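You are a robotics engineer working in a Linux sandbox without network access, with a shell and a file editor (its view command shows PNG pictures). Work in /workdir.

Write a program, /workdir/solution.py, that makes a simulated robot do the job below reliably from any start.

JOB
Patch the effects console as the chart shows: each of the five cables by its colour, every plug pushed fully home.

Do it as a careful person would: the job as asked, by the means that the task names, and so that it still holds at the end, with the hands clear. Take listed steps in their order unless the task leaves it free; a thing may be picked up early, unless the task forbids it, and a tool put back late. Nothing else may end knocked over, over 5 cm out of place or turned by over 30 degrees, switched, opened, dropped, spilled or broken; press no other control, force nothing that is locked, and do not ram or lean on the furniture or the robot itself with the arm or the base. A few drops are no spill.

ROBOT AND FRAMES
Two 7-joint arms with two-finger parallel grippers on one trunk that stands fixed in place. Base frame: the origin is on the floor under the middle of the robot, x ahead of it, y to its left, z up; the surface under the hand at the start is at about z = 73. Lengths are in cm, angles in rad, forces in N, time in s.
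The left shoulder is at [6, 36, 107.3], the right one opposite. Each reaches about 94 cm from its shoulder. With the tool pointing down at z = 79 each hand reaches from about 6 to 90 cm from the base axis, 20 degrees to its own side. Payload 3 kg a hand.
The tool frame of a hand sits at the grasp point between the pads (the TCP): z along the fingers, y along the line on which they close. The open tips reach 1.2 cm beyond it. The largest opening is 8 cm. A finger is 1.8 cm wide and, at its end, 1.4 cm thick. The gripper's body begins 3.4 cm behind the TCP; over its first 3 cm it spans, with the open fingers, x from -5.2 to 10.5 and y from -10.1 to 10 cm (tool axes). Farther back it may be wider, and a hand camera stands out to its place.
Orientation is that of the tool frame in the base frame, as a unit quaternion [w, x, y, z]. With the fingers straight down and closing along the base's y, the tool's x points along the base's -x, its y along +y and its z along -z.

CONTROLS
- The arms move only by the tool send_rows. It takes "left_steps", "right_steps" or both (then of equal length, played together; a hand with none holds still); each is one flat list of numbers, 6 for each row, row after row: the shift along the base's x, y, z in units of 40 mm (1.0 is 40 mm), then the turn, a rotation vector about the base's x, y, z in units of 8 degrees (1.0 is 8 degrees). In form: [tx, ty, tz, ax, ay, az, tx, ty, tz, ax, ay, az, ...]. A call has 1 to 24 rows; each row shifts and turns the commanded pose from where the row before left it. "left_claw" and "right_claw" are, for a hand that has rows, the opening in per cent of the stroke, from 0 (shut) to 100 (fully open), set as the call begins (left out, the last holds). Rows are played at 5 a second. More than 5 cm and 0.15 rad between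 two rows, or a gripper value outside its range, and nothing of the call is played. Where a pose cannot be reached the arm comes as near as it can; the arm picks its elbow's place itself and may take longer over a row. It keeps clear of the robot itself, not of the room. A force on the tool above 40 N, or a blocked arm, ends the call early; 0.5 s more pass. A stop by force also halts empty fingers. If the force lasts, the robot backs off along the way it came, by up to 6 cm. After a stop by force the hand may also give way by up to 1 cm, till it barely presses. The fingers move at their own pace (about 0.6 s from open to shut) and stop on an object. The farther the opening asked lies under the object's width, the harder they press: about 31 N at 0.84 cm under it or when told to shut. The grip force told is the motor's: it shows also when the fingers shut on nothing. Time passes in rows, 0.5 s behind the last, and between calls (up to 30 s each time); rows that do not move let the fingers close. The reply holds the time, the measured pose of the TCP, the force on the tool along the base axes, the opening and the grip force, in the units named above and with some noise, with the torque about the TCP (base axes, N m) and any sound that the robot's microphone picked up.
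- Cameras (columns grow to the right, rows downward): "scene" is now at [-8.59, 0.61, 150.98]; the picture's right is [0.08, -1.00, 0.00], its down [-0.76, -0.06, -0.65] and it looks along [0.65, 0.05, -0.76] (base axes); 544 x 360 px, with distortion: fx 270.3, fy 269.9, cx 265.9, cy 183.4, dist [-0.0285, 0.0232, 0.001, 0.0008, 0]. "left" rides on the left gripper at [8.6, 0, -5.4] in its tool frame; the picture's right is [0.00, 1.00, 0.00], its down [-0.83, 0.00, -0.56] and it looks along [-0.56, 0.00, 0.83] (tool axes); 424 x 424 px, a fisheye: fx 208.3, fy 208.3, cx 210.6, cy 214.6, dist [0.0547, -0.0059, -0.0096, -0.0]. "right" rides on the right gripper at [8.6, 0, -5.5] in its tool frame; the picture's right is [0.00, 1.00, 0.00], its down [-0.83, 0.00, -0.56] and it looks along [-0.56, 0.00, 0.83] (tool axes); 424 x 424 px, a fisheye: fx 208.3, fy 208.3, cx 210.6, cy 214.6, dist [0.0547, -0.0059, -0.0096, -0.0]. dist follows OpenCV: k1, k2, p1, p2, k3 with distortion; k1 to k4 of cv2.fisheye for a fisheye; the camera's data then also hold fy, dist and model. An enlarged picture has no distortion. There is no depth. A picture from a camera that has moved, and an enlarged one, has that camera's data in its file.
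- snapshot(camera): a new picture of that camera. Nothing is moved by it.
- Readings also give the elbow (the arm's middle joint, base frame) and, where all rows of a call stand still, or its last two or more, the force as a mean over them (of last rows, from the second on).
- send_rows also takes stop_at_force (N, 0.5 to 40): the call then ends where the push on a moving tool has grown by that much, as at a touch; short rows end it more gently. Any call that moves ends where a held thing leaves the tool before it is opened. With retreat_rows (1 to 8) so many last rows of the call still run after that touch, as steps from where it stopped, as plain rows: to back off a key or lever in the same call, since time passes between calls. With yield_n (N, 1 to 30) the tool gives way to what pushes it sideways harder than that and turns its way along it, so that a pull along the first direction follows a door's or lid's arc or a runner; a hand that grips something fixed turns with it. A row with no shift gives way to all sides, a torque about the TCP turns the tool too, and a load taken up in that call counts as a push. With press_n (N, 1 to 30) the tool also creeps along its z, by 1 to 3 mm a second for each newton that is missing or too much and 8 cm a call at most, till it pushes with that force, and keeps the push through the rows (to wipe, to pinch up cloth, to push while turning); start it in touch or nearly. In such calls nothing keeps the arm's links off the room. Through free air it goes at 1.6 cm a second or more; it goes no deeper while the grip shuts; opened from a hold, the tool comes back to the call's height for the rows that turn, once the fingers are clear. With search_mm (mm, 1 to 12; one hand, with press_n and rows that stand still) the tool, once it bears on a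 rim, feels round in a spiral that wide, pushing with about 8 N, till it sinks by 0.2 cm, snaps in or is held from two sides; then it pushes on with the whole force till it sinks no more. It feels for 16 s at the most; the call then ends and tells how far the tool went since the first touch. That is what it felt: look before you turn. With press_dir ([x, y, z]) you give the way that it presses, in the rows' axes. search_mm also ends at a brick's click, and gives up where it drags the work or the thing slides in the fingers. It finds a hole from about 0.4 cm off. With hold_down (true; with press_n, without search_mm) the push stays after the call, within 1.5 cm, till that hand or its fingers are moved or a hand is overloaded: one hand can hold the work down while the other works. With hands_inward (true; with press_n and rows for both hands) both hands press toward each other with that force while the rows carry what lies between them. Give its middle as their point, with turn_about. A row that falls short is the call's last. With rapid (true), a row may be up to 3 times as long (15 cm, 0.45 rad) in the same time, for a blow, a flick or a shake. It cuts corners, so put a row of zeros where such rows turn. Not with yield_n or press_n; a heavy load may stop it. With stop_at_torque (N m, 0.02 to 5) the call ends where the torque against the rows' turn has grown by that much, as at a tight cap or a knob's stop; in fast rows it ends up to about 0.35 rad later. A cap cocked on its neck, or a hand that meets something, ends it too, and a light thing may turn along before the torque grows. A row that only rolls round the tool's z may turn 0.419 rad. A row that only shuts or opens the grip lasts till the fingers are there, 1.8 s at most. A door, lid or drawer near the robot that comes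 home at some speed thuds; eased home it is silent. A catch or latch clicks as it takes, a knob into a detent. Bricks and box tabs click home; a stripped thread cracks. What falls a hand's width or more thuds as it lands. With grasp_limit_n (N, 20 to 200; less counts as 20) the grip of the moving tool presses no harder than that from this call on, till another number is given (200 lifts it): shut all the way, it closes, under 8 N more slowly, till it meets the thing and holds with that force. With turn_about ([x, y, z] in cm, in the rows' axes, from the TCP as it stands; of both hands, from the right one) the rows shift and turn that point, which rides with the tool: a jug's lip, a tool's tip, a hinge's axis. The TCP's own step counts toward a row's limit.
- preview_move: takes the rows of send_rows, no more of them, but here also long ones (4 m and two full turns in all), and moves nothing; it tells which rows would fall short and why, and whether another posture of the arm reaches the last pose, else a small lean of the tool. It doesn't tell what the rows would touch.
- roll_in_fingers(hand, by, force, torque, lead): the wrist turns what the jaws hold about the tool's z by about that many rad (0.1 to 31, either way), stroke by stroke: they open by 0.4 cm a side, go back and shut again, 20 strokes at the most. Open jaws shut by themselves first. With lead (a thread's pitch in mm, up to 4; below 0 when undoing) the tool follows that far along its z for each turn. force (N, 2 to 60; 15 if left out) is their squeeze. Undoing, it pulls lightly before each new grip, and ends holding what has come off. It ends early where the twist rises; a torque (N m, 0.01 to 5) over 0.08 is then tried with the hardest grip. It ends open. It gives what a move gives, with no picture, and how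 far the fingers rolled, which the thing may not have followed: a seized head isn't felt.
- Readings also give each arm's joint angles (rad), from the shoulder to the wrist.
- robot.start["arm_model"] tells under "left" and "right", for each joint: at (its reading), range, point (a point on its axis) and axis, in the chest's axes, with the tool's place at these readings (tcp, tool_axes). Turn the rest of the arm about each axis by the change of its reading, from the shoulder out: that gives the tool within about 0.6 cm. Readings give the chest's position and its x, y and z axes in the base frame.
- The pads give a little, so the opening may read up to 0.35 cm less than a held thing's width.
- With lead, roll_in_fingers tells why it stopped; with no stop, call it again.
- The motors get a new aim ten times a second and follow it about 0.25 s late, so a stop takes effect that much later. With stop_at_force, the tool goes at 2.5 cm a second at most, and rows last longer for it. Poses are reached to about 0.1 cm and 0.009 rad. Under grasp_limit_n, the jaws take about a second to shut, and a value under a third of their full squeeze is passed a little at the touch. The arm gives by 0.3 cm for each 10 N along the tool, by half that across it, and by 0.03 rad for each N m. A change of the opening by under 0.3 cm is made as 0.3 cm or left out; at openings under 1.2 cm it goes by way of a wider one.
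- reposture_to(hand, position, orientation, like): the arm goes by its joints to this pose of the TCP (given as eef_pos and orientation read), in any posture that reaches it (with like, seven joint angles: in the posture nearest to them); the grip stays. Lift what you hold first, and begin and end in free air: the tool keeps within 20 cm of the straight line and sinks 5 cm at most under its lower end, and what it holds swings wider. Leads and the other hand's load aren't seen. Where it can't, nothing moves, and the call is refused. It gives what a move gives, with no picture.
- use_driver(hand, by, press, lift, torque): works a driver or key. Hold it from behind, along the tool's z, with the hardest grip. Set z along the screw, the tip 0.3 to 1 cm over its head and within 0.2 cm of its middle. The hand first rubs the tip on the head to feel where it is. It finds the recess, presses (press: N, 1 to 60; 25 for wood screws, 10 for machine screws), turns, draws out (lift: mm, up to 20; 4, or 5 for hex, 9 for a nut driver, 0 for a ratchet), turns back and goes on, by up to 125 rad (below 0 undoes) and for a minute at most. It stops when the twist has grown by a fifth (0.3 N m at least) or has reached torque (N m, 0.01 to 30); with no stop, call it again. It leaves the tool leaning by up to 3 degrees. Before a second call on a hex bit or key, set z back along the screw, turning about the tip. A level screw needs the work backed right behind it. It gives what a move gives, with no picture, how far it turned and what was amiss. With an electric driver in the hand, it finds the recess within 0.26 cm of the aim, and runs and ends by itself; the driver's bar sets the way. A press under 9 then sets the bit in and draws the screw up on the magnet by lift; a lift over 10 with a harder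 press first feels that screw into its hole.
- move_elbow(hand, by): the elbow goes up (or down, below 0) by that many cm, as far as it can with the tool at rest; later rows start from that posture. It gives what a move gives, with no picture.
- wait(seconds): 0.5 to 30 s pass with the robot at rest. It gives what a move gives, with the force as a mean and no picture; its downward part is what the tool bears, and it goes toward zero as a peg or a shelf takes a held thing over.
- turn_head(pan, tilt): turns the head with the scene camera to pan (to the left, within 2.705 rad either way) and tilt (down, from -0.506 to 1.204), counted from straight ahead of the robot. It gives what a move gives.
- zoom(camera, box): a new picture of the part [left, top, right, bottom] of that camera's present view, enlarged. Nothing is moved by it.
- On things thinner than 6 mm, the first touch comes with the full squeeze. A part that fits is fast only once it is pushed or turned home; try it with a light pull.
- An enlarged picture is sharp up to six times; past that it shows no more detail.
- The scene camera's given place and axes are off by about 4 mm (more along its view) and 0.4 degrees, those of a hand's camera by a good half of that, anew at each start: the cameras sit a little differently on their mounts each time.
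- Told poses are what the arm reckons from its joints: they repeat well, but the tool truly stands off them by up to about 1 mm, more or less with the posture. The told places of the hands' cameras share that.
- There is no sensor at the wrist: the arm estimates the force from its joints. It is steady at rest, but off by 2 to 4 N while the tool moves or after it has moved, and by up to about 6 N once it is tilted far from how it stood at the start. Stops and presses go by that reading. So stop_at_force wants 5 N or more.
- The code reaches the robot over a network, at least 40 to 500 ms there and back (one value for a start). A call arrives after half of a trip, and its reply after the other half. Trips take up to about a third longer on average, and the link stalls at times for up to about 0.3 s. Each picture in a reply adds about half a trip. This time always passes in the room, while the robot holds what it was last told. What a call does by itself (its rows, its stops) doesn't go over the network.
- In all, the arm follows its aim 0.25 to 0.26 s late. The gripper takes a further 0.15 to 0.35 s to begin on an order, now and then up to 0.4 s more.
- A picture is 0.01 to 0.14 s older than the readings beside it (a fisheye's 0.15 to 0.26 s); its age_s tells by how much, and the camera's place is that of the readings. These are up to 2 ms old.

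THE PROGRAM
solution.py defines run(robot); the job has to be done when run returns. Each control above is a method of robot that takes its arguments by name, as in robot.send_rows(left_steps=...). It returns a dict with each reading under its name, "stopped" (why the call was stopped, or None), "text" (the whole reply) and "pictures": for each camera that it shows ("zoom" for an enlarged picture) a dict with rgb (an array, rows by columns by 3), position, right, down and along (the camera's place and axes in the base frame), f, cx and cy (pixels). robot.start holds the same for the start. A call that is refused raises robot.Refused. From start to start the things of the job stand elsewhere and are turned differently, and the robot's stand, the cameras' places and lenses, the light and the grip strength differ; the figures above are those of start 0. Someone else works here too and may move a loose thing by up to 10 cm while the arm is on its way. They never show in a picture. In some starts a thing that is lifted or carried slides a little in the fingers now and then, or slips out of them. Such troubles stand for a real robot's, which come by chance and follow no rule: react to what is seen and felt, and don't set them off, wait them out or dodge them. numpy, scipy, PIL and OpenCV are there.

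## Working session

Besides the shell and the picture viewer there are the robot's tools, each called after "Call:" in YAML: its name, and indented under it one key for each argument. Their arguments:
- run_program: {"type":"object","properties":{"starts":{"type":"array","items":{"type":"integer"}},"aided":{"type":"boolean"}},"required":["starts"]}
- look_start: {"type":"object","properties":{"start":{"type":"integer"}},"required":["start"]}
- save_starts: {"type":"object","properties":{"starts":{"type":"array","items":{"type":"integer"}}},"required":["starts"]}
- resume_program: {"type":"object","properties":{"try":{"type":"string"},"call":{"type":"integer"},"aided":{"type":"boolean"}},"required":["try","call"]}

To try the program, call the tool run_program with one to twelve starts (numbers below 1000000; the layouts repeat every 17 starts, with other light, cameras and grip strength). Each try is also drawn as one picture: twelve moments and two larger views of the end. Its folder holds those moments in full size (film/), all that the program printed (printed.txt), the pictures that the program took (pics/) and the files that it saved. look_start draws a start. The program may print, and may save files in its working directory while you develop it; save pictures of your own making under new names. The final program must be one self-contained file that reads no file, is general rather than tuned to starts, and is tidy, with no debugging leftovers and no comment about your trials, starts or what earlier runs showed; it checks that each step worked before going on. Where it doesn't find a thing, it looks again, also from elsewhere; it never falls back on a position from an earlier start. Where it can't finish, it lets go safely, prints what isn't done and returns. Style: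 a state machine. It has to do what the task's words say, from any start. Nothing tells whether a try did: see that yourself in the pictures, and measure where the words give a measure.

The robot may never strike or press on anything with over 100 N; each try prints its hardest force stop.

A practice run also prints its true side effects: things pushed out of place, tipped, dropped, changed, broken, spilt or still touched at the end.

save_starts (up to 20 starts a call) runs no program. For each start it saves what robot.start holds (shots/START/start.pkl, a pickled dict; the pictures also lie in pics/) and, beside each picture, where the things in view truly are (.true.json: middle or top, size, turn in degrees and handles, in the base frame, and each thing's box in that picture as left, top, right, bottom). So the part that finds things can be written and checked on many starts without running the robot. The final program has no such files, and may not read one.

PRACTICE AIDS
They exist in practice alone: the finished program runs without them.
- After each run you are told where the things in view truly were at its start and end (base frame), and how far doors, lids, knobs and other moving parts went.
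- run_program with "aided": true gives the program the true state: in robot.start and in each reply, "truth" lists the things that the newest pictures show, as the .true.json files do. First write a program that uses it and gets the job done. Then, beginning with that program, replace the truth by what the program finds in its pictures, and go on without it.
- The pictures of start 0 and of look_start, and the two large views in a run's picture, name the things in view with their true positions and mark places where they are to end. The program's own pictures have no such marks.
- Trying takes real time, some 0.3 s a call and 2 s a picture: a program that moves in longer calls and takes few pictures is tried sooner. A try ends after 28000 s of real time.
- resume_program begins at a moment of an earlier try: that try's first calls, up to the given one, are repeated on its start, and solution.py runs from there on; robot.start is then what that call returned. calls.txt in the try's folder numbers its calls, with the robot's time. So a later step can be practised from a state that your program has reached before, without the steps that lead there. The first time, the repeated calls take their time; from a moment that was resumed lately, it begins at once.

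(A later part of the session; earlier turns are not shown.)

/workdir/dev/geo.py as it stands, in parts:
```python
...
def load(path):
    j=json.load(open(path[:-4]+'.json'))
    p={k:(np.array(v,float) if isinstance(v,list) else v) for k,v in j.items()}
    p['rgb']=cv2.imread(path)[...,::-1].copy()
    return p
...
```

```bash
cd /workdir; cat dev/geo.py dev/con.py dev/show.py dev/mont.py; head -60 runs/007_start0/printed.txt
```

```text
import json, numpy as np, cv2
def load(path):
    j=json.load(open(path[:-4]+'.json'))
    p={k:(np.array(v,float) if isinstance(v,list) else v) for k,v in j.items()}
    p['rgb']=cv2.imread(path)[...,::-1].copy()
    return p
def project(p,X):
    X=np.asarray(X,float)-p['position']
    x,y,z=X@p['right'],X@p['down'],X@p['along']
    m=p.get('model')
    if m=='fisheye':
        r=np.hypot(x,y)+1e-12; th=np.arctan2(r,z); k=p['dist']; t2=th*th
        s=th*(1+t2*(k[0]+t2*(k[1]+t2*(k[2]+t2*k[3]))))/r
        a,b=x*s,y*s
    else:
        a,b=x/z,y/z
        if m=='radial':
            k1,k2,p1,p2,k3=p['dist']; r2=a*a+b*b; s=1+r2*(k1+r2*(k2+r2*k3))
            a,b=a*s+2*p1*a*b+p2*(r2+2*a*a),b*s+p1*(r2+2*b*b)+2*p2*a*b
    return np.stack([p['cx']+p['f']*a,p['cy']+p.get('fy',p['f'])*b],-1)
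def rect(p,o,u,v,ur,vr,res):
    U,V=np.meshgrid(np.arange(ur[0],ur[1],res),np.arange(vr[0],vr[1],res))
    X=np.asarray(o,float)+U[...,None]*np.asarray(u,float)+V[...,None]*np.asarray(v,float)
    q=project(p,X).astype(np.float32)
    return cv2.remap(p['rgb'],q[...,0],q[...,1],cv2.INTER_CUBIC)
def grid(im,ur,vr,res,step=1):
    im=im.copy()
    for u in np.arange(np.ceil(ur[0]),ur[1],step):
        x=int(round((u-ur[0])/res)); cv2.line(im,(x,0),(x,10),(255,255,0),1); cv2.putText(im,'%g'%u,(x+2,20),0,.35,(255,255,0),1)
        im[::6,min(x,im.shape[1]-1)]=(0,255,255)
    for v in np.arange(np.ceil(vr[0]),vr[1],step):
        y=int(round((v-vr[0])/res)); cv2.putText(im,'%g'%v,(2,y-2),0,.35,(255,255,0),1)
        im[min(y,im.shape[0]-1),::6]=(0,255,255)
    return im
import sys; sys.path.insert(0,'dev')
from geo import *
import pickle
TABLE=73.0
MODULE_RGB=np.array([(72,78,92),(175,45,42),(185,185,180),(40,115,135),(42,42,48),(215,185,85)],float)
def sample(pic,X,img=None):
    q=project(pic,X).astype(np.float32)
    return cv2.remap(pic['rgb'] if img is None else img,q[...,0],q[...,1],cv2.INTER_LINEAR,borderMode=cv2.BORDER_REPLICATE)
def coarse(pic):
    best=(-1,)
    res=.5
    A,Bv=np.meshgrid(np.arange(50,100,res),np.arange(-70,70,res),indexing='ij')
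    t=np.zeros((int(16/res),int(48/res),3),np.float32)
    for k in range(6):
        t[:,k*16:(k+1)*16]=MODULE_RGB[k]
    t[:12]*=.7
    for yaw in np.radians(np.arange(-30,31,2.)):
        n=np.array([np.cos(yaw),np.sin(yaw),0]);u=np.array([np.sin(yaw),-np.cos(yaw),0])
        X=A[...,None]*n+Bv[...,None]*u+[0,0,TABLE+7]
        im=sample(pic,X).astype(np.float32)
        f=lambda a:np.dstack([a.mean(2)*.5,a[...,0]-a[...,1],(a[...,0]+a[...,1])/2-a[...,2]]).astype(np.float32)
        m=cv2.matchTemplate(f(im),f(t),cv2.TM_CCOEFF_NORMED)
        i,j=np.unravel_index(m.argmax(),m.shape)
        if m[i,j]>best[0]: best=(m[i,j],X[i,j]+n*(6-res/2)+u*(24-res/2),np.degrees(yaw))
    return best
if __name__=='__main__':
  for s in range(17):
    d=pickle.load(open(f'shots/{s}/start.pkl','rb'))
    T=json.load(open(f'shots/{s}/pics/000_scene.true.json'))['things']
    c=[(t['centre'],t['yaw']+90) for t in T if 'console' in t['name']]
    b=coarse(d['pictures']['scene'])
    print(s,round(b[0],2),np.round(b[1]+[5,0,0],1),round(b[2]),c)
import sys,pickle,numpy as np,cv2
# show.py run tag cols scale [from to]
L=pickle.load(open(f'runs/{sys.argv[1]}/log.pkl','rb'))
tags=sys.argv[2].split(','); cols=int(sys.argv[3]); sc=float(sys.argv[4])
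ims=[]
for k,e in enumerate(L):
    if e['tag'] in tags:
        i=cv2.resize(e['pic']['rgb'][...,::-1],None,fx=sc,fy=sc,interpolation=cv2.INTER_CUBIC if sc>1 else cv2.INTER_AREA)
        cv2.putText(i,f"{k} {e['tag']}",(3,14),0,0.5,(0,255,255),1); ims.append(i)
if len(sys.argv)>5: ims=ims[int(sys.argv[5]):int(sys.argv[6])]
H=max(i.shape[0] for i in ims); W=max(i.shape[1] for i in ims)
o=np.zeros((-(-len(ims)//cols)*H,cols*W,3),np.uint8)
for k,i in enumerate(ims): o[k//cols*H:k//cols*H+i.shape[0],k%cols*W:k%cols*W+i.shape[1]]=i
cv2.imwrite('dev/a.png',o)
import sys, numpy as np, cv2
# usage: mont.py out cols scale files...
out,cols,sc=sys.argv[1],int(sys.argv[2]),float(sys.argv[3])
ims=[]
for f in sys.argv[4:]:
    i=cv2.imread(f); i=cv2.resize(i,None,fx=sc,fy=sc,interpolation=cv2.INTER_CUBIC if sc>1 else cv2.INTER_AREA)
    cv2.putText(i,f.split('/')[-1][:-4],(3,14),0,0.5,(0,255,255),1); ims.append(i)
H=max(i.shape[0] for i in ims); W=max(i.shape[1] for i in ims)
rows=-(-len(ims)//cols)
o=np.zeros((rows*H,cols*W,3),np.uint8)
for k,i in enumerate(ims): o[k//cols*H:k//cols*H+i.shape[0],k%cols*W:k%cols*W+i.shape[1]]=i
cv2.imwrite(out,o)
orange park 32 right off 0.75 w 1.28 f 31.4
      (22.2,13.2,73.7,-25) (27.6,16.2,73.7,-21) -> (28.6,15.9,73.7,6) (33.6,13.5,73.8,-22)
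green park 19.5 right off 0.77 w 1.28 f 30.8
      (8.2,18.5,73.7,45) (14.5,14.8,73.7,40) -> (13.7,16.8,73.7,45) (19.6,16.9,73.7,0)
purple in 6 left off 0.73 w 1.3 f 31.1
   -2.01:2 -1.76:2 -1.63:5 -1.51:7 -1.23:6 -1.01:7 -0.95:7 -0.90:9 -0.87:10 -0.85:13 -0.83:16 -0.80:17 -0.80:17 -0.78:19 -0.73:22 -0.70:25 -0.69:26 -0.69:29 -0.68:32
      (-6.1,11.5,73.7,22) (-0.5,9.3,73.7,22) -> (0.1,5.4,73.7,33) (2.0,2.3,77.0,0)
   right 134.6 [62.61, 1.53, 78.69] [-2.0, 0.0, 4.5] 2.66 stopped in row 8 (right hand): the force on the tool passed its limit  None
purple in 9 right off 5.08 w 0.0 f 24.2 at 0.38 F [-2.6, -0.6, -0.2] None
      (0.1,5.4,73.7,33) (2.0,2.3,77.0,0) -> (0.1,5.4,73.7,33) (2.0,2.4,77.0,0)
   right 174.9 [64.53, 4.61, 77.59] [-2.9, -0.9, 0.1] 1.3 stopped in row 14 (right hand): the force on the tool changed by as mu None
green in 5 right off 0.68 w 1.3 f 31.0 at -1.31 F [-2.9, -0.9, 0.1] None
      (13.7,16.8,73.7,45) (19.6,16.9,73.7,0) -> (-2.0,2.9,76.9,0) (-1.3,5.6,74.7,2)
   right 203.0 [63.01, -6.12, 76.53] [-2.6, 5.6, -6.1] 1.28 stopped in row 8 (right hand): the force on the tool passed its limit  None
green in 8 right off 0.26 w 1.28 f 31.0 at -3.20 F [-2.6, 5.6, -6.1] None
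      (-2.0,2.9,76.9,0) (-1.3,5.6,74.7,2) -> (12.0,13.5,77.4,24) (23.0,14.7,74.4,-35)
   right 229.3 [63.5, -3.56, 81.51] [-1.2, -0.4, 0.3] 1.24 stopped in row 2 (right hand): the force on the tool passed its limit  None
   right 232.3 [63.53, -3.6, 81.49] [-2.4, -1.4, 3.8] 1.24 stopped in row 5 (right hand): the force on the tool changed by as muc None
orange in 7 right off 0.99 w 1.24 f 31.1 at -2.59 F [-2.4, -1.4, 3.8] None
      (36.4,25.0,73.7,-53) (36.9,30.1,73.7,263) -> (6.7,6.5,80.8,16) (19.3,17.2,74.4,-85)
   right 251.8 [52.87, -15.19, 75.7] [-2.0, 0.3, 3.7] 1.26 stopped in row 1 (right hand): the force on the tool passed its limit  None
   right 260.9 [64.4, -15.36, 78.23] [-5.2, 0.7, 2.0] 1.57 stopped in row 9 (right hand): the force on the tool changed by as muc None
orange in 10 right off 1.30 w 1.26 f 30.9 at -2.13 F [-5.2, 0.7, 2.0] None
      (6.7,6.5,80.8,16) (19.3,17.2,74.4,-85) -> (17.9,10.7,74.5,-86) (19.4,16.9,74.1,-90)
white park -28 left off 0.76 w 1.28 f 31.2
      (-31.2,16.1,73.7,1) (-25.1,16.0,73.7,1) -> (-31.4,16.1,73.7,-4) (-28.0,15.9,73.7,4)
red in 0 left off 0.78 w 1.28 f 31.6 at 0.49 F [-1.6, -0.7, -0.4] None
      (-18.0,17.4,73.7,28) (-13.4,14.4,73.7,30) -> (-21.2,2.6,73.7,-14) (-10.0,11.9,73.7,-45)
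   left 325.0 [64.34, 24.38, 77.11] [-0.8, -1.3, -0.8] 2.68 stopped in row 8 (left hand): the force on the tool passed its limit a None
   left 329.4 [63.55, 21.44, 81.32] [-0.3, 1.1, -0.8] 0.0 stopped in row 8 (left hand): the force on the tool passed its limit a None
   left 332.7 [63.55, 21.38, 81.36] [-1.1, 4.1, -0.2] 0.0 stopped in row 7 (left hand): the force on the tool changed by as much None
red in 3 left off 3.39 w 0.0 f 23.8 at -1.70 F [-1.1, 4.1, -0.2] None
      (-21.2,2.6,73.7,-14) (-10.0,11.9,73.7,-45) -> (-21.2,2.6,73.7,-14) (-9.9,12.0,73.7,-46)
   left 354.8 [56.47, 19.38, 80.72] [-3.3, 4.9, 1.6] 1.3 stopped in row 13 (left hand): the force on the tool passed its limit  None
   left 357.9 [56.51, 19.36, 80.72] [-5.3, 4.9, 2.2] 1.3 stopped in row 6 (left hand): the force on the tool changed by as much None
white in 4 left off 0.71 w 1.31 f 31.5 at -8.81 F [-5.3, 4.9, 2.2] None
      (-31.4,16.1,73.7,-4) (-28.0,15.9,73.7,4) -> (-30.8,15.2,73.7,35) (-18.7,10.7,73.7,9)
   left 380.9 [61.76, 21.53, 81.21] [-2.0, 6.7, 0.6] 1.28 stopped in row 14 (left hand): the force on the tool passed its limit  None
   left 385.1 [62.67, 21.76, 79.76] [-1.7, 2.4, 1.3] 1.28 stopped in row 11 (left hand): the force on the tool passed its limit  None
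   left 386.3 [62.77, 21.79, 79.68] [-3.8, 2.6, 2.6] 1.28 stopped in row 2 (left hand): the force on the tool passed its limit a None
white in 1 left off 0.80 w 1.28 f 30.7
   -2.47:4
      (-30.8,15.2,73.7,35) (-18.7,10.7,73.7,9) -> (-20.3,6.8,73.7,-10) (-17.0,10.0,73.7,0)
```

```bash
cd /workdir; python dev/show.py 007_start0 wide 3 1.1; for s in 2 7 9 13 14; do echo == $s; head -14 runs/007_start$s/printed.txt | cut -c1-400; done
```

```text
== 2
orange park 32 right off 0.75 w 1.27 f 35.4
      (25.7,10.0,73.7,10) (31.7,9.0,73.7,10) -> (30.6,9.7,73.7,2) (32.5,9.1,73.7,17)
green park 19.5 right off 0.73 w 1.27 f 36.0
      (12.1,8.6,73.7,3) (18.0,8.3,73.7,3) -> (18.3,8.7,73.7,23) (19.4,9.8,75.1,-3)
   right 73.4 [56.1, -9.23, 80.57] [1.3, 0.0, -1.1] 0.0 stopped in row 5 (right hand): the held thing left the tool; the comma None
purple in 6 right off 0.76 w 1.27 f 36.3
   -2.07:-0 -1.84:1 -1.57:1 -1.30:1 -1.10:1 -0.92:1 -0.84:1 -0.74:2 -0.65:1 -0.55:2 -0.44:1 -0.34:2 -0.25:2 -0.12:1 -0.03:1 0.07:1 0.17:2 0.30:2 0.38:1
      (-2.8,9.1,73.7,2) (3.2,8.9,73.7,2) -> (-2.8,8.6,73.7,1) (3.2,8.9,73.7,2)
   right 132.8 [62.57, -25.54, 77.7] [-4.3, 0.4, 0.9] 1.27 stopped in row 19 (right hand): the force on the tool changed by as mu None
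purple in 9 right off 0.77 w 1.27 f 36.0 at -0.78 F [-4.3, 0.4, 0.9] None
      (-2.8,8.6,73.7,1) (3.2,8.9,73.7,2) -> (5.3,8.0,73.7,61) (14.1,2.4,77.0,0)
   right 158.4 [61.99, -9.55, 77.81] [-1.6, -0.2, -2.3] 1.33 stopped in row 18 (right hand): the force on the tool changed by as mu None
green in 5 right off 0.84 w 1.33 f 35.7 at -1.08 F [-1.6, -0.2, -2.3] None
      (18.3,8.6,73.7,23) (19.5,9.7,75.1,-3) -> (-5.0,4.0,73.7,-17) (-1.9,3.1,76.9,0)
== 7
orange park 32 right off 0.69 w 1.28 f 36.7
      (20.9,16.2,73.7,28) (26.2,13.3,73.7,28) -> (26.3,15.0,73.7,43) (31.5,15.7,73.7,1)
green park 19.5 right off 0.68 w 1.28 f 37.4
      (7.6,8.4,73.7,14) (13.4,7.0,73.7,14) -> (14.2,9.7,73.7,42) (19.2,9.8,73.7,0)
purple in 6 right off 0.78 w 1.28 f 36.7
   -2.01:1 -1.78:-0 -1.65:5 -1.49:8 -1.13:5 -1.02:6 -0.94:6 -0.89:9 -0.92:10 -0.90:12 -0.81:15 -0.78:17 -0.78:18 -0.78:21 -0.77:25 -0.73:26 -0.70:30 -0.68:31 -0.57:30
      (-5.9,11.7,73.7,25) (-0.5,9.2,73.7,25) -> (-0.0,5.7,73.7,35) (2.1,2.3,77.0,0)
   right 131.4 [67.33, -3.57, 78.74] [-1.1, -1.4, 3.2] 2.66 stopped in row 7 (right hand): the force on the tool passed its limit  None
purple in 9 right off 4.93 w 0.0 f 28.8 at 0.37 F [-1.5, -0.4, -1.1] None
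      (-0.0,5.7,73.7,35) (2.1,2.3,77.0,0) -> (-0.0,5.7,73.7,35) (2.1,2.3,77.0,0)
   right 168.5 [69.77, -0.71, 77.57] [-4.1, 0.1, -0.6] 1.28 stopped in row 12 (right hand): the force on the tool changed by as mu None
green in 5 right off 0.71 w 1.28 f 36.9 at -1.60 F [-4.1, 0.1, -0.6] None
      (14.2,9.7,73.7,42) (19.2,9.8,73.7,0) -> (-2.0,3.4,76.7,0) (7.5,10.6,74.2,-72)
   right 195.4 [68.54, -12.61, 77.61] [-4.5, 1.3, 1.7] 1.28 stopped in row 7 (right hand): the force on the tool changed by as muc None
== 9
orange park 32 right off 0.66 w 1.29 f 34.9
      (24.4,17.7,73.7,-17) (30.1,19.5,73.7,-17) -> (31.1,18.5,73.7,25) (32.4,16.9,74.9,-4)
green park 19.5 right off 0.72 w 1.29 f 34.9
      (8.9,17.5,73.7,-9) (14.8,18.5,73.7,-9) -> (15.0,18.6,73.7,38) (19.4,17.2,73.8,-3)
purple in 6 right off 0.73 w 1.29 f 35.0
   -2.07:-1 -1.84:1 -1.63:3 -1.39:3 -1.13:4 -1.06:5 -1.01:7 -0.95:9 -0.87:10 -0.87:13 -0.84:16 -0.83:18 -0.83:20 -0.70:20 -0.62:21 -0.47:19 -0.33:19 -0.29:18 -0.14:20
      (-1.4,9.6,73.7,-43) (3.1,13.7,73.7,-42) -> (1.9,1.6,77.0,-1) (9.0,4.7,73.7,-12)
purple in 9 right off 0.74 w 1.28 f 35.2 at -0.03 F [-15.3, -3.0, 5.6] snap
      (1.9,1.6,77.0,-1) (9.0,4.7,73.7,-12) -> (1.9,1.6,77.0,0) (14.0,1.6,77.0,0)
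   right 146.9 [64.35, -2.03, 77.43] [-2.3, -6.3, 1.9] 1.28 stopped in row 7 (right hand): the force on the tool changed by as muc None
green in 5 right off 0.67 w 1.28 f 35.2 at -2.46 F [-2.3, -6.3, 1.9] None
      (15.0,18.6,73.7,38) (19.4,17.2,73.8,-3) -> (0.9,3.7,74.5,-4) (11.0,9.8,74.3,-67)
   right 161.9 [65.0, -3.98, 78.73] [-1.0, -1.7, 6.5] 2.69 stopped in row 8 (right hand): the force on the tool passed its limit  None
green in 8 right off 4.29 w 0.0 f 27.4 at 0.33 F [-0.9, 0.0, -0.2] None
== 13
   right 35.2 [59.03, -27.49, 75.59] [-0.3, -3.1, 2.2] 1.3 stopped in row 12 (right hand): the force on the tool passed its limit None
orange park 32 right off 0.86 w 1.3 f 34.8
      (23.4,5.6,73.7,-12) (29.2,9.1,73.7,-13) -> (29.9,9.4,73.7,26) (33.3,9.8,73.7,-8)
green park 19.5 right off 0.78 w 1.26 f 34.2
      (11.6,11.3,73.7,27) (16.8,8.3,73.7,28) -> (16.7,8.1,73.7,29) (19.5,11.2,74.5,-2)
purple in 6 left off 0.70 w 1.28 f 35.4
   -2.03:1 -1.84:1 -1.83:10 -1.83:15 -1.80:23 -1.78:26 -1.77:28 -1.77:31 -1.65:32 -1.58:32 -1.53:32 -1.46:33 -1.30:31 -1.24:31 -1.15:31 -0.96:31 -0.91:31 -0.83:32 -0.59:29
      (-1.9,12.5,73.7,38) (2.8,8.7,73.7,38) -> (2.0,3.2,76.9,0) (3.4,5.7,73.7,18)
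   right 111.4 [64.33, 0.57, 78.29] [0.1, -2.2, 2.9] 2.67 stopped in row 9 (right hand): the force on the tool passed its limit  None
purple in 9 right off 4.53 w 0.0 f 24.3 at 0.31 F [-1.0, -1.7, 1.1] None
      (2.0,3.2,76.9,0) (3.4,5.7,73.7,18) -> (2.1,3.2,76.8,1) (3.4,5.7,73.7,18)
   right 136.6 [61.67, -12.9, 75.26] [0.1, -0.3, 1.8] 2.7 stopped in row 9 (right hand): the force on the tool passed its limit  None
green in 5 right off 1.96 w 0.0 f 27.5 at 0.39 F [-3.4, -2.2, 1.5] None
      (16.7,8.1,73.7,29) (19.5,11.2,74.5,-2) -> (17.0,7.9,73.7,26) (21.3,9.6,73.7,-10)
== 14
orange park 32 right off 0.68 w 1.29 f 34.6
      (21.5,13.5,73.7,-32) (26.7,16.7,73.7,-32) -> (28.5,15.6,73.7,-2) (33.6,13.8,73.8,-27)
green park 19.5 right off 0.65 w 1.29 f 35.1
      (4.0,17.6,73.7,39) (26.2,17.3,73.7,-22) -> (19.8,17.0,73.7,-10) (25.9,17.9,73.7,-15)
purple in 6 right off 0.63 w 1.29 f 35.0
   -2.41:16 -2.37:19 -2.31:24 -2.12:25 -2.02:28 -1.88:30 -1.75:29 -1.66:28 -1.57:28 -1.49:28 -1.39:29 -1.32:30 -1.17:29 -1.10:29 -0.97:28 -0.91:28 -0.80:29 -0.66:29 -0.60:29
      (-5.2,12.2,73.7,-7) (0.9,12.0,73.7,-6) -> (2.2,4.5,73.7,-17) (6.7,7.8,73.7,-13)
   right 110.9 [68.09, -4.69, 74.32] [0.1, -1.7, 0.4] 2.74 stopped in row 9 (right hand): the force on the tool passed its limit  None
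   right 121.4 [71.27, -16.41, 77.55] [4.4, 0.1, -1.7] 1.25 stopped in row 20 (right hand): the force on the tool changed by as mu None
purple in 9 right off 0.62 w 1.29 f 35.1 at -0.32 F [4.4, 0.1, -1.7] None
      (2.2,4.5,73.7,-17) (6.7,7.8,73.7,-13) -> (13.9,2.2,77.0,0) (16.1,8.6,73.7,-27)
green in 5 right off 0.86 w 1.25 f 35.0 at 0.01 F [-9.2, -2.1, -1.4] snap
      (19.8,17.0,73.7,-10) (25.9,17.9,73.7,-15) -> (-2.1,1.6,77.0,0) (24.6,15.6,73.8,-75)
green in 8 right off 0.99 w 1.25 f 35.5 at 0.01 F [-8.5, -3.3, 0.6] None
```

View /workdir/dev/a.png

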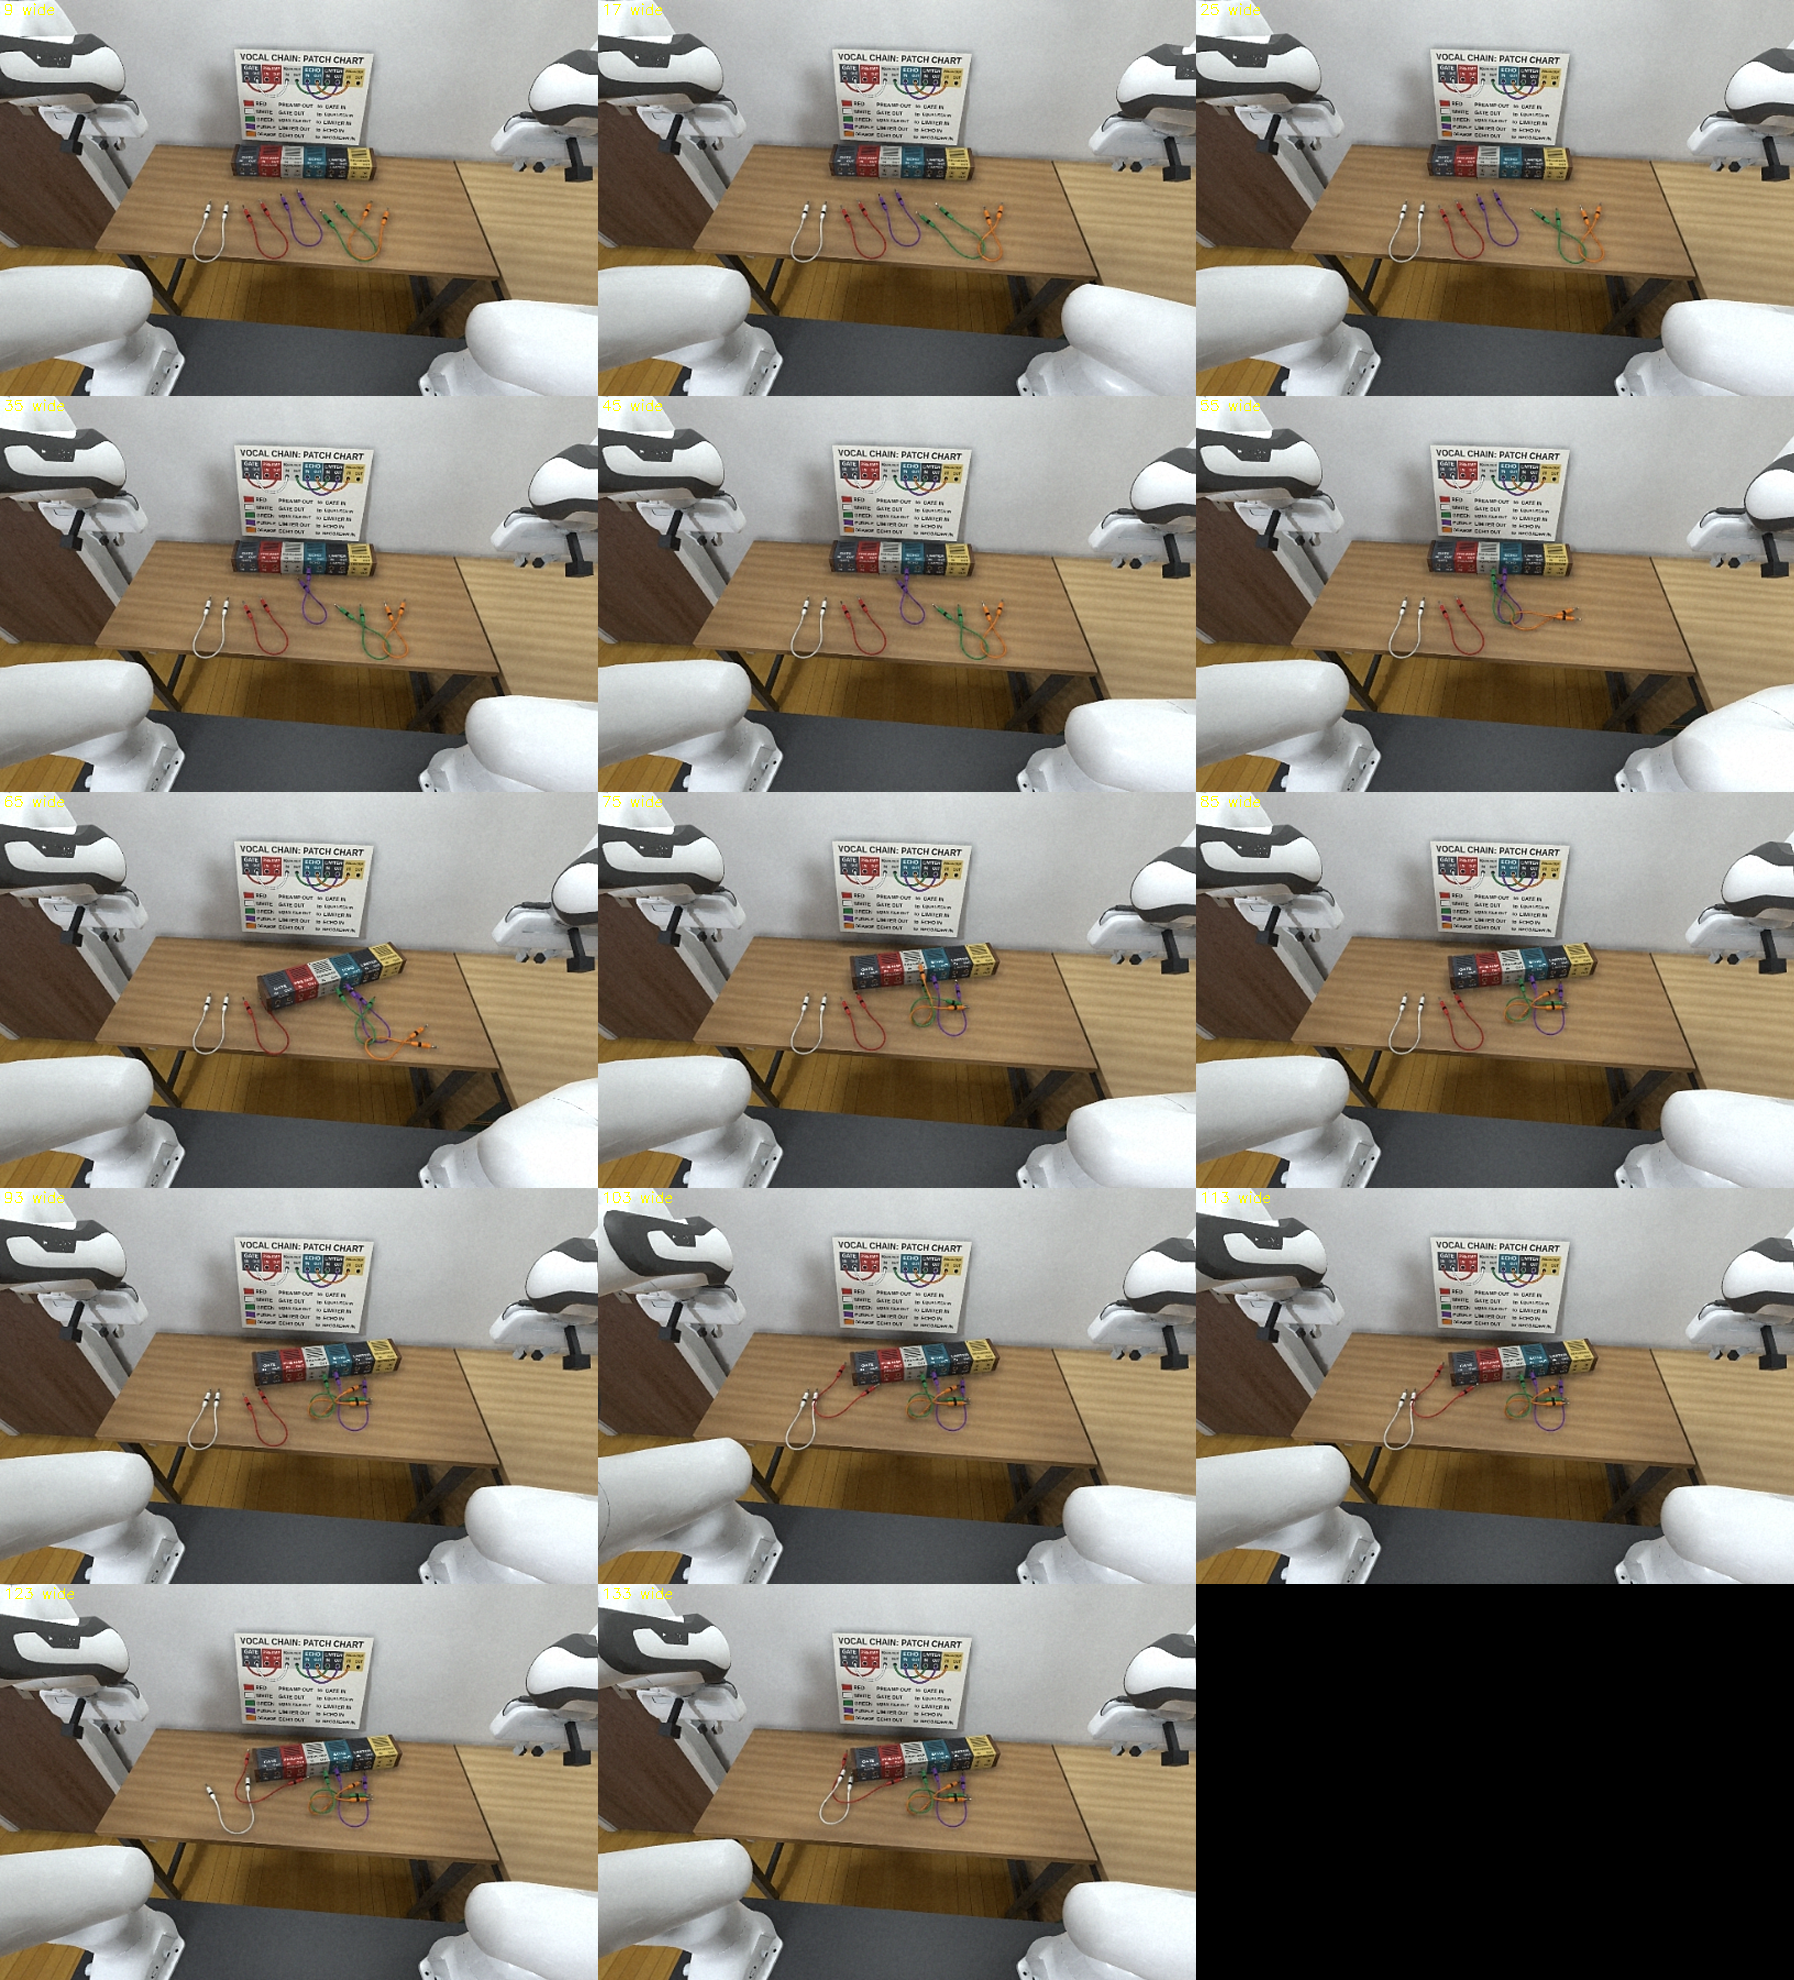

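View /workdir/start0/pics/000_scene.png

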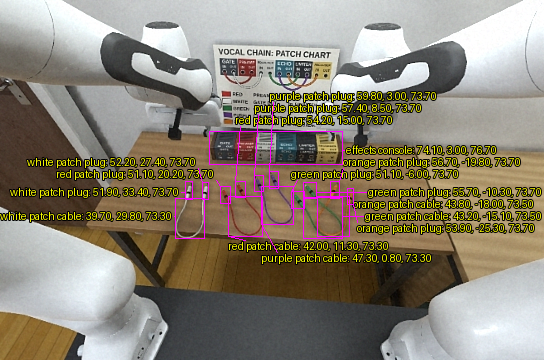

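```bash
cd /workdir; head -c 2500 runs/007_start0/calls.txt; echo; ls runs/007_start0; python - <<'E'
import pickle,numpy as np
for s in (0,2,7,9,13,14):
    L=pickle.load(open(f'runs/007_start{s}/log.pkl','rb'))
    for k,e in enumerate(L):
        if e['tag']=='in':
            st=e['st'];h=e['cam']
            print(s,k,h,st[h+'_eef_pos'],st[h+'_contact_force'],st.get(h+'_mean force'),st[h+'_ft_torque'],st[h+'_width'])
            break
print(st['text'])
E
python - <<'E'
import json,pickle
for s in range(17):
    T=json.load(open(f'/workdir/shots/{s}/pics/000_scene.true.json'))['things']
    c=[(t['centre'],t['yaw']+90) for t in T if 'console' in t['name']]
    print(s,c)
E
```

```text
1 1.7 s send_rows
2 4.0 s send_rows
3 4.4 s snapshot
4 5.0 s zoom
5 5.5 s zoom
6 9.0 s send_rows
7 9.4 s zoom
8 11.7 s send_rows
9 12.1 s zoom
10 13.9 s send_rows
11 14.3 s zoom
12 17.4 s send_rows
13 20.9 s send_rows
14 21.3 s zoom
15 23.4 s send_rows
16 23.7 s zoom
17 25.4 s send_rows
18 25.8 s zoom
19 28.9 s send_rows
20 29.2 s snapshot
21 29.8 s zoom
22 30.4 s zoom
23 33.6 s send_rows
24 34.0 s snapshot
25 36.9 s send_rows
26 38.4 s send_rows
27 38.8 s zoom
28 42.3 s send_rows
29 42.6 s zoom
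30 44.3 s send_rows
31 45.8 s send_rows
32 46.2 s snapshot
33 49.2 s send_rows
34 49.6 s snapshot
35 50.2 s zoom
36 50.8 s zoom
37 54.7 s send_rows
38 55.0 s snapshot
39 57.9 s send_rows
40 59.2 s send_rows
41 59.6 s zoom
42 63.0 s send_rows
43 63.4 s zoom
44 65.1 s send_rows
45 66.6 s send_rows
46 66.9 s snapshot
47 70.4 s send_rows
48 70.8 s snapshot
49 71.4 s zoom
50 72.0 s zoom
51 75.6 s send_rows
52 76.0 s snapshot
53 78.9 s send_rows
54 80.8 s send_rows
55 81.2 s zoom
56 84.9 s send_rows
57 85.2 s zoom
58 85.8 s snapshot
59 87.7 s send_rows
60 89.2 s send_rows
61 90.7 s send_rows
62 92.1 s send_rows
63 93.6 s send_rows
64 95.1 s send_rows
65 96.6 s send_rows
66 98.1 s send_rows
67 99.5 s send_rows
68 101.0 s send_rows
69 102.5 s send_rows
70 104.0 s send_rows
71 105.5 s send_rows
72 107.0 s send_rows
73 108.5 s send_rows
74 109.9 s send_rows
75 111.4 s send_rows
76 112.9 s send_rows
77 114.4 s send_rows
78 115.9 s send_rows
79 116.2 s zoom
80 117.5 s send_rows
81 119.8 s send_rows
82 121.3 s send_rows
83 121.7 s snapshot
84 125.8 s send_rows
85 126.2 s snapshot
86 126.8 s zoom
87 127.3 s zoom
88 131.6 s send_rows
89 132.0 s snapshot
90 134.6 s send_rows
91 136.1 s send_rows
92 136.5 s zoom
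93 140.1 s send_rows
94 140.5 s zoom
95 141.1 s snapshot
96 146.2 s send_rows
97 146.6 s zoom
98 147.8 s send_rows
99 149.3 s send_rows
100 150.8 s send_rows
101 151.2 s snapshot
102 154.8 s send_rows
103 155.2 s snapshot
104 155.8 s zoom
105 156.4 s zoom
106 160.1 s send_rows
107 160.5 s snapshot
108 163.3 s send_rows
109 164.8 s send_rows
110 165.2 s zoom
111 170.1 s send_rows
112 170.5 s zoom
113 171.0 s snapshot
114 174.9 s send_rows
115 175.2 s zoom
116 176.5 s send_rows
117 178.2 s send_rows
118 179.7 s send_rows
119 180.1 s snapshot
120 184.5 s send_rows
121 184.9 s snapshot
122 185.5 s zoom
123 186.0 s zoom
124 190.5 s send_rows
125 190.9 s snapshot
126 193.8 s send_rows
127 195.2 s send_rows
128 195.7 s zoom
129 199.5 s send_rows
130 199.9 s zoom
131 200.5 s snapsh
calls.txt
film
film.png
log.pkl
pics
printed.txt
solution.py
0 32 left [65.3, 0.63, 77.65] [-31.8, 4.3, 7.2] [-31.87, 4.28, 7.2] [-0.13, 0.03, 0.2] 1.28
2 32 right [63.52, -13.5, 77.71] [-1.4, -0.1, -1.2] [-1.36, -0.22, -1.22] [-0.03, -0.04, -0.03] 0.0
7 32 right [70.66, -4.74, 77.71] [-30.2, -3.7, 5.0] [-30.18, -3.73, 4.95] [0.04, 0.08, 0.03] 1.28
9 32 right [66.96, -5.25, 77.69] [-19.3, -6.3, 4.5] [-20.15, -6.67, 5.27] [-0.18, -0.06, 0.02] 1.28
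13 32 left [67.94, 2.13, 77.31] [-29.2, 8.1, 4.8] [-29.34, 8.02, 4.41] [0.08, 0.03, 0.14] 1.26
14 32 right [70.17, -4.68, 76.78] [-28.6, -5.5, -3.4] [-28.67, -5.53, -3.44] [-0.27, 0.11, -0.17] 1.25
time_s: 96.3
left_eef_pos: [42.0, 45.87, 108.07]
left_orientation: [0.0, -0.001, 1.0, -0.001]
left_contact_force: [0.0, -0.6, -0.6]
left_mean force: [-0.13, -0.62, -0.66]
left_ft_torque: [-0.06, 0.11, 0.09]
left_width: 2.7
left_finger_force: 0.2
left_joint angles: [-0.105, -0.555, -0.15, 2.583, -0.086, 1.112, -0.194]
left_elbow: [-3.8, 36.21, 138.49]
right_eef_pos: [70.17, -4.68, 76.78]
right_orientation: [0.043, -0.035, 0.998, -0.002]
right_contact_force: [-28.6, -5.5, -3.4]
right_mean force: [-28.67, -5.53, -3.44]
right_ft_torque: [-0.27, 0.11, -0.17]
right_width: 1.25
right_finger_force: 35.2
right_joint angles: [0.244, 0.923, 0.251, 1.522, -0.382, 0.668, 0.618]
right_elbow: [34.58, -26.7, 120.03]
right joints allow a turn about the tool's z of: [2.094, -4.538]
chest position: [-0.03, -0.02, 107.3]
chest axes: [[1.0, 0.0, 0.0006], [0.0, 1.0, 0.0001], [-0.0006, -0.0001, 1.0]]
head pan, tilt: [0.023, 0.84]
0 [([74.1, 3.0, 76.7], 2.0)]
1 [([71.3, 8.3, 76.7], 2.0)]
2 [([71.3, -11.3, 76.7], 1.0)]
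3 []
4 [([77.8, 2.7, 76.7], 1.0)]
5 [([80.8, 4.1, 76.7], -2.0)]
6 [([78.4, -5.8, 76.7], -6.0)]
7 [([79.5, -3.0, 76.7], -2.0)]
8 [([80.3, 1.7, 76.7], 0.0)]
9 [([75.1, -2.6, 76.7], 5.0)]
10 [([77.6, 7.5, 76.7], 2.0)]
11 [([76.4, 2.3, 76.7], 1.0)]
12 [([72.1, 14.0, 76.7], 2.0)]
13 [([76.8, 3.9, 76.7], -2.0)]
14 [([78.8, -1.9, 76.7], 4.0)]
15 [([82.9, 11.9, 76.7], 2.0)]
16 [([70.6, -6.7, 76.7], 2.0)]
```

```bash
cd /workdir; python - <<'E'
import pickle,numpy as np,cv2
ims=[]
for s,tags in ((9,('hover','grip','pre','prew','in','after')),(7,('hover','grip','pre','prew','in','after'))):
    L=pickle.load(open(f'runs/007_start{s}/log.pkl','rb'))
    for k in range(28,36):
        e=L[k]
        if e['tag'] in tags:
            i=e['pic']['rgb'][...,::-1].copy(); cv2.putText(i,f"{s} {k} {e['tag']}",(3,14),0,0.5,(0,255,255),1); ims.append(i)
print(len(ims))
ims=ims[:12]
while len(ims)%4: ims.append(ims[0]*0)
cv2.imwrite('dev/a.png',np.vstack([np.hstack(ims[i:i+4]) for i in range(0,len(ims),4)]))
E
```

```text
12
```

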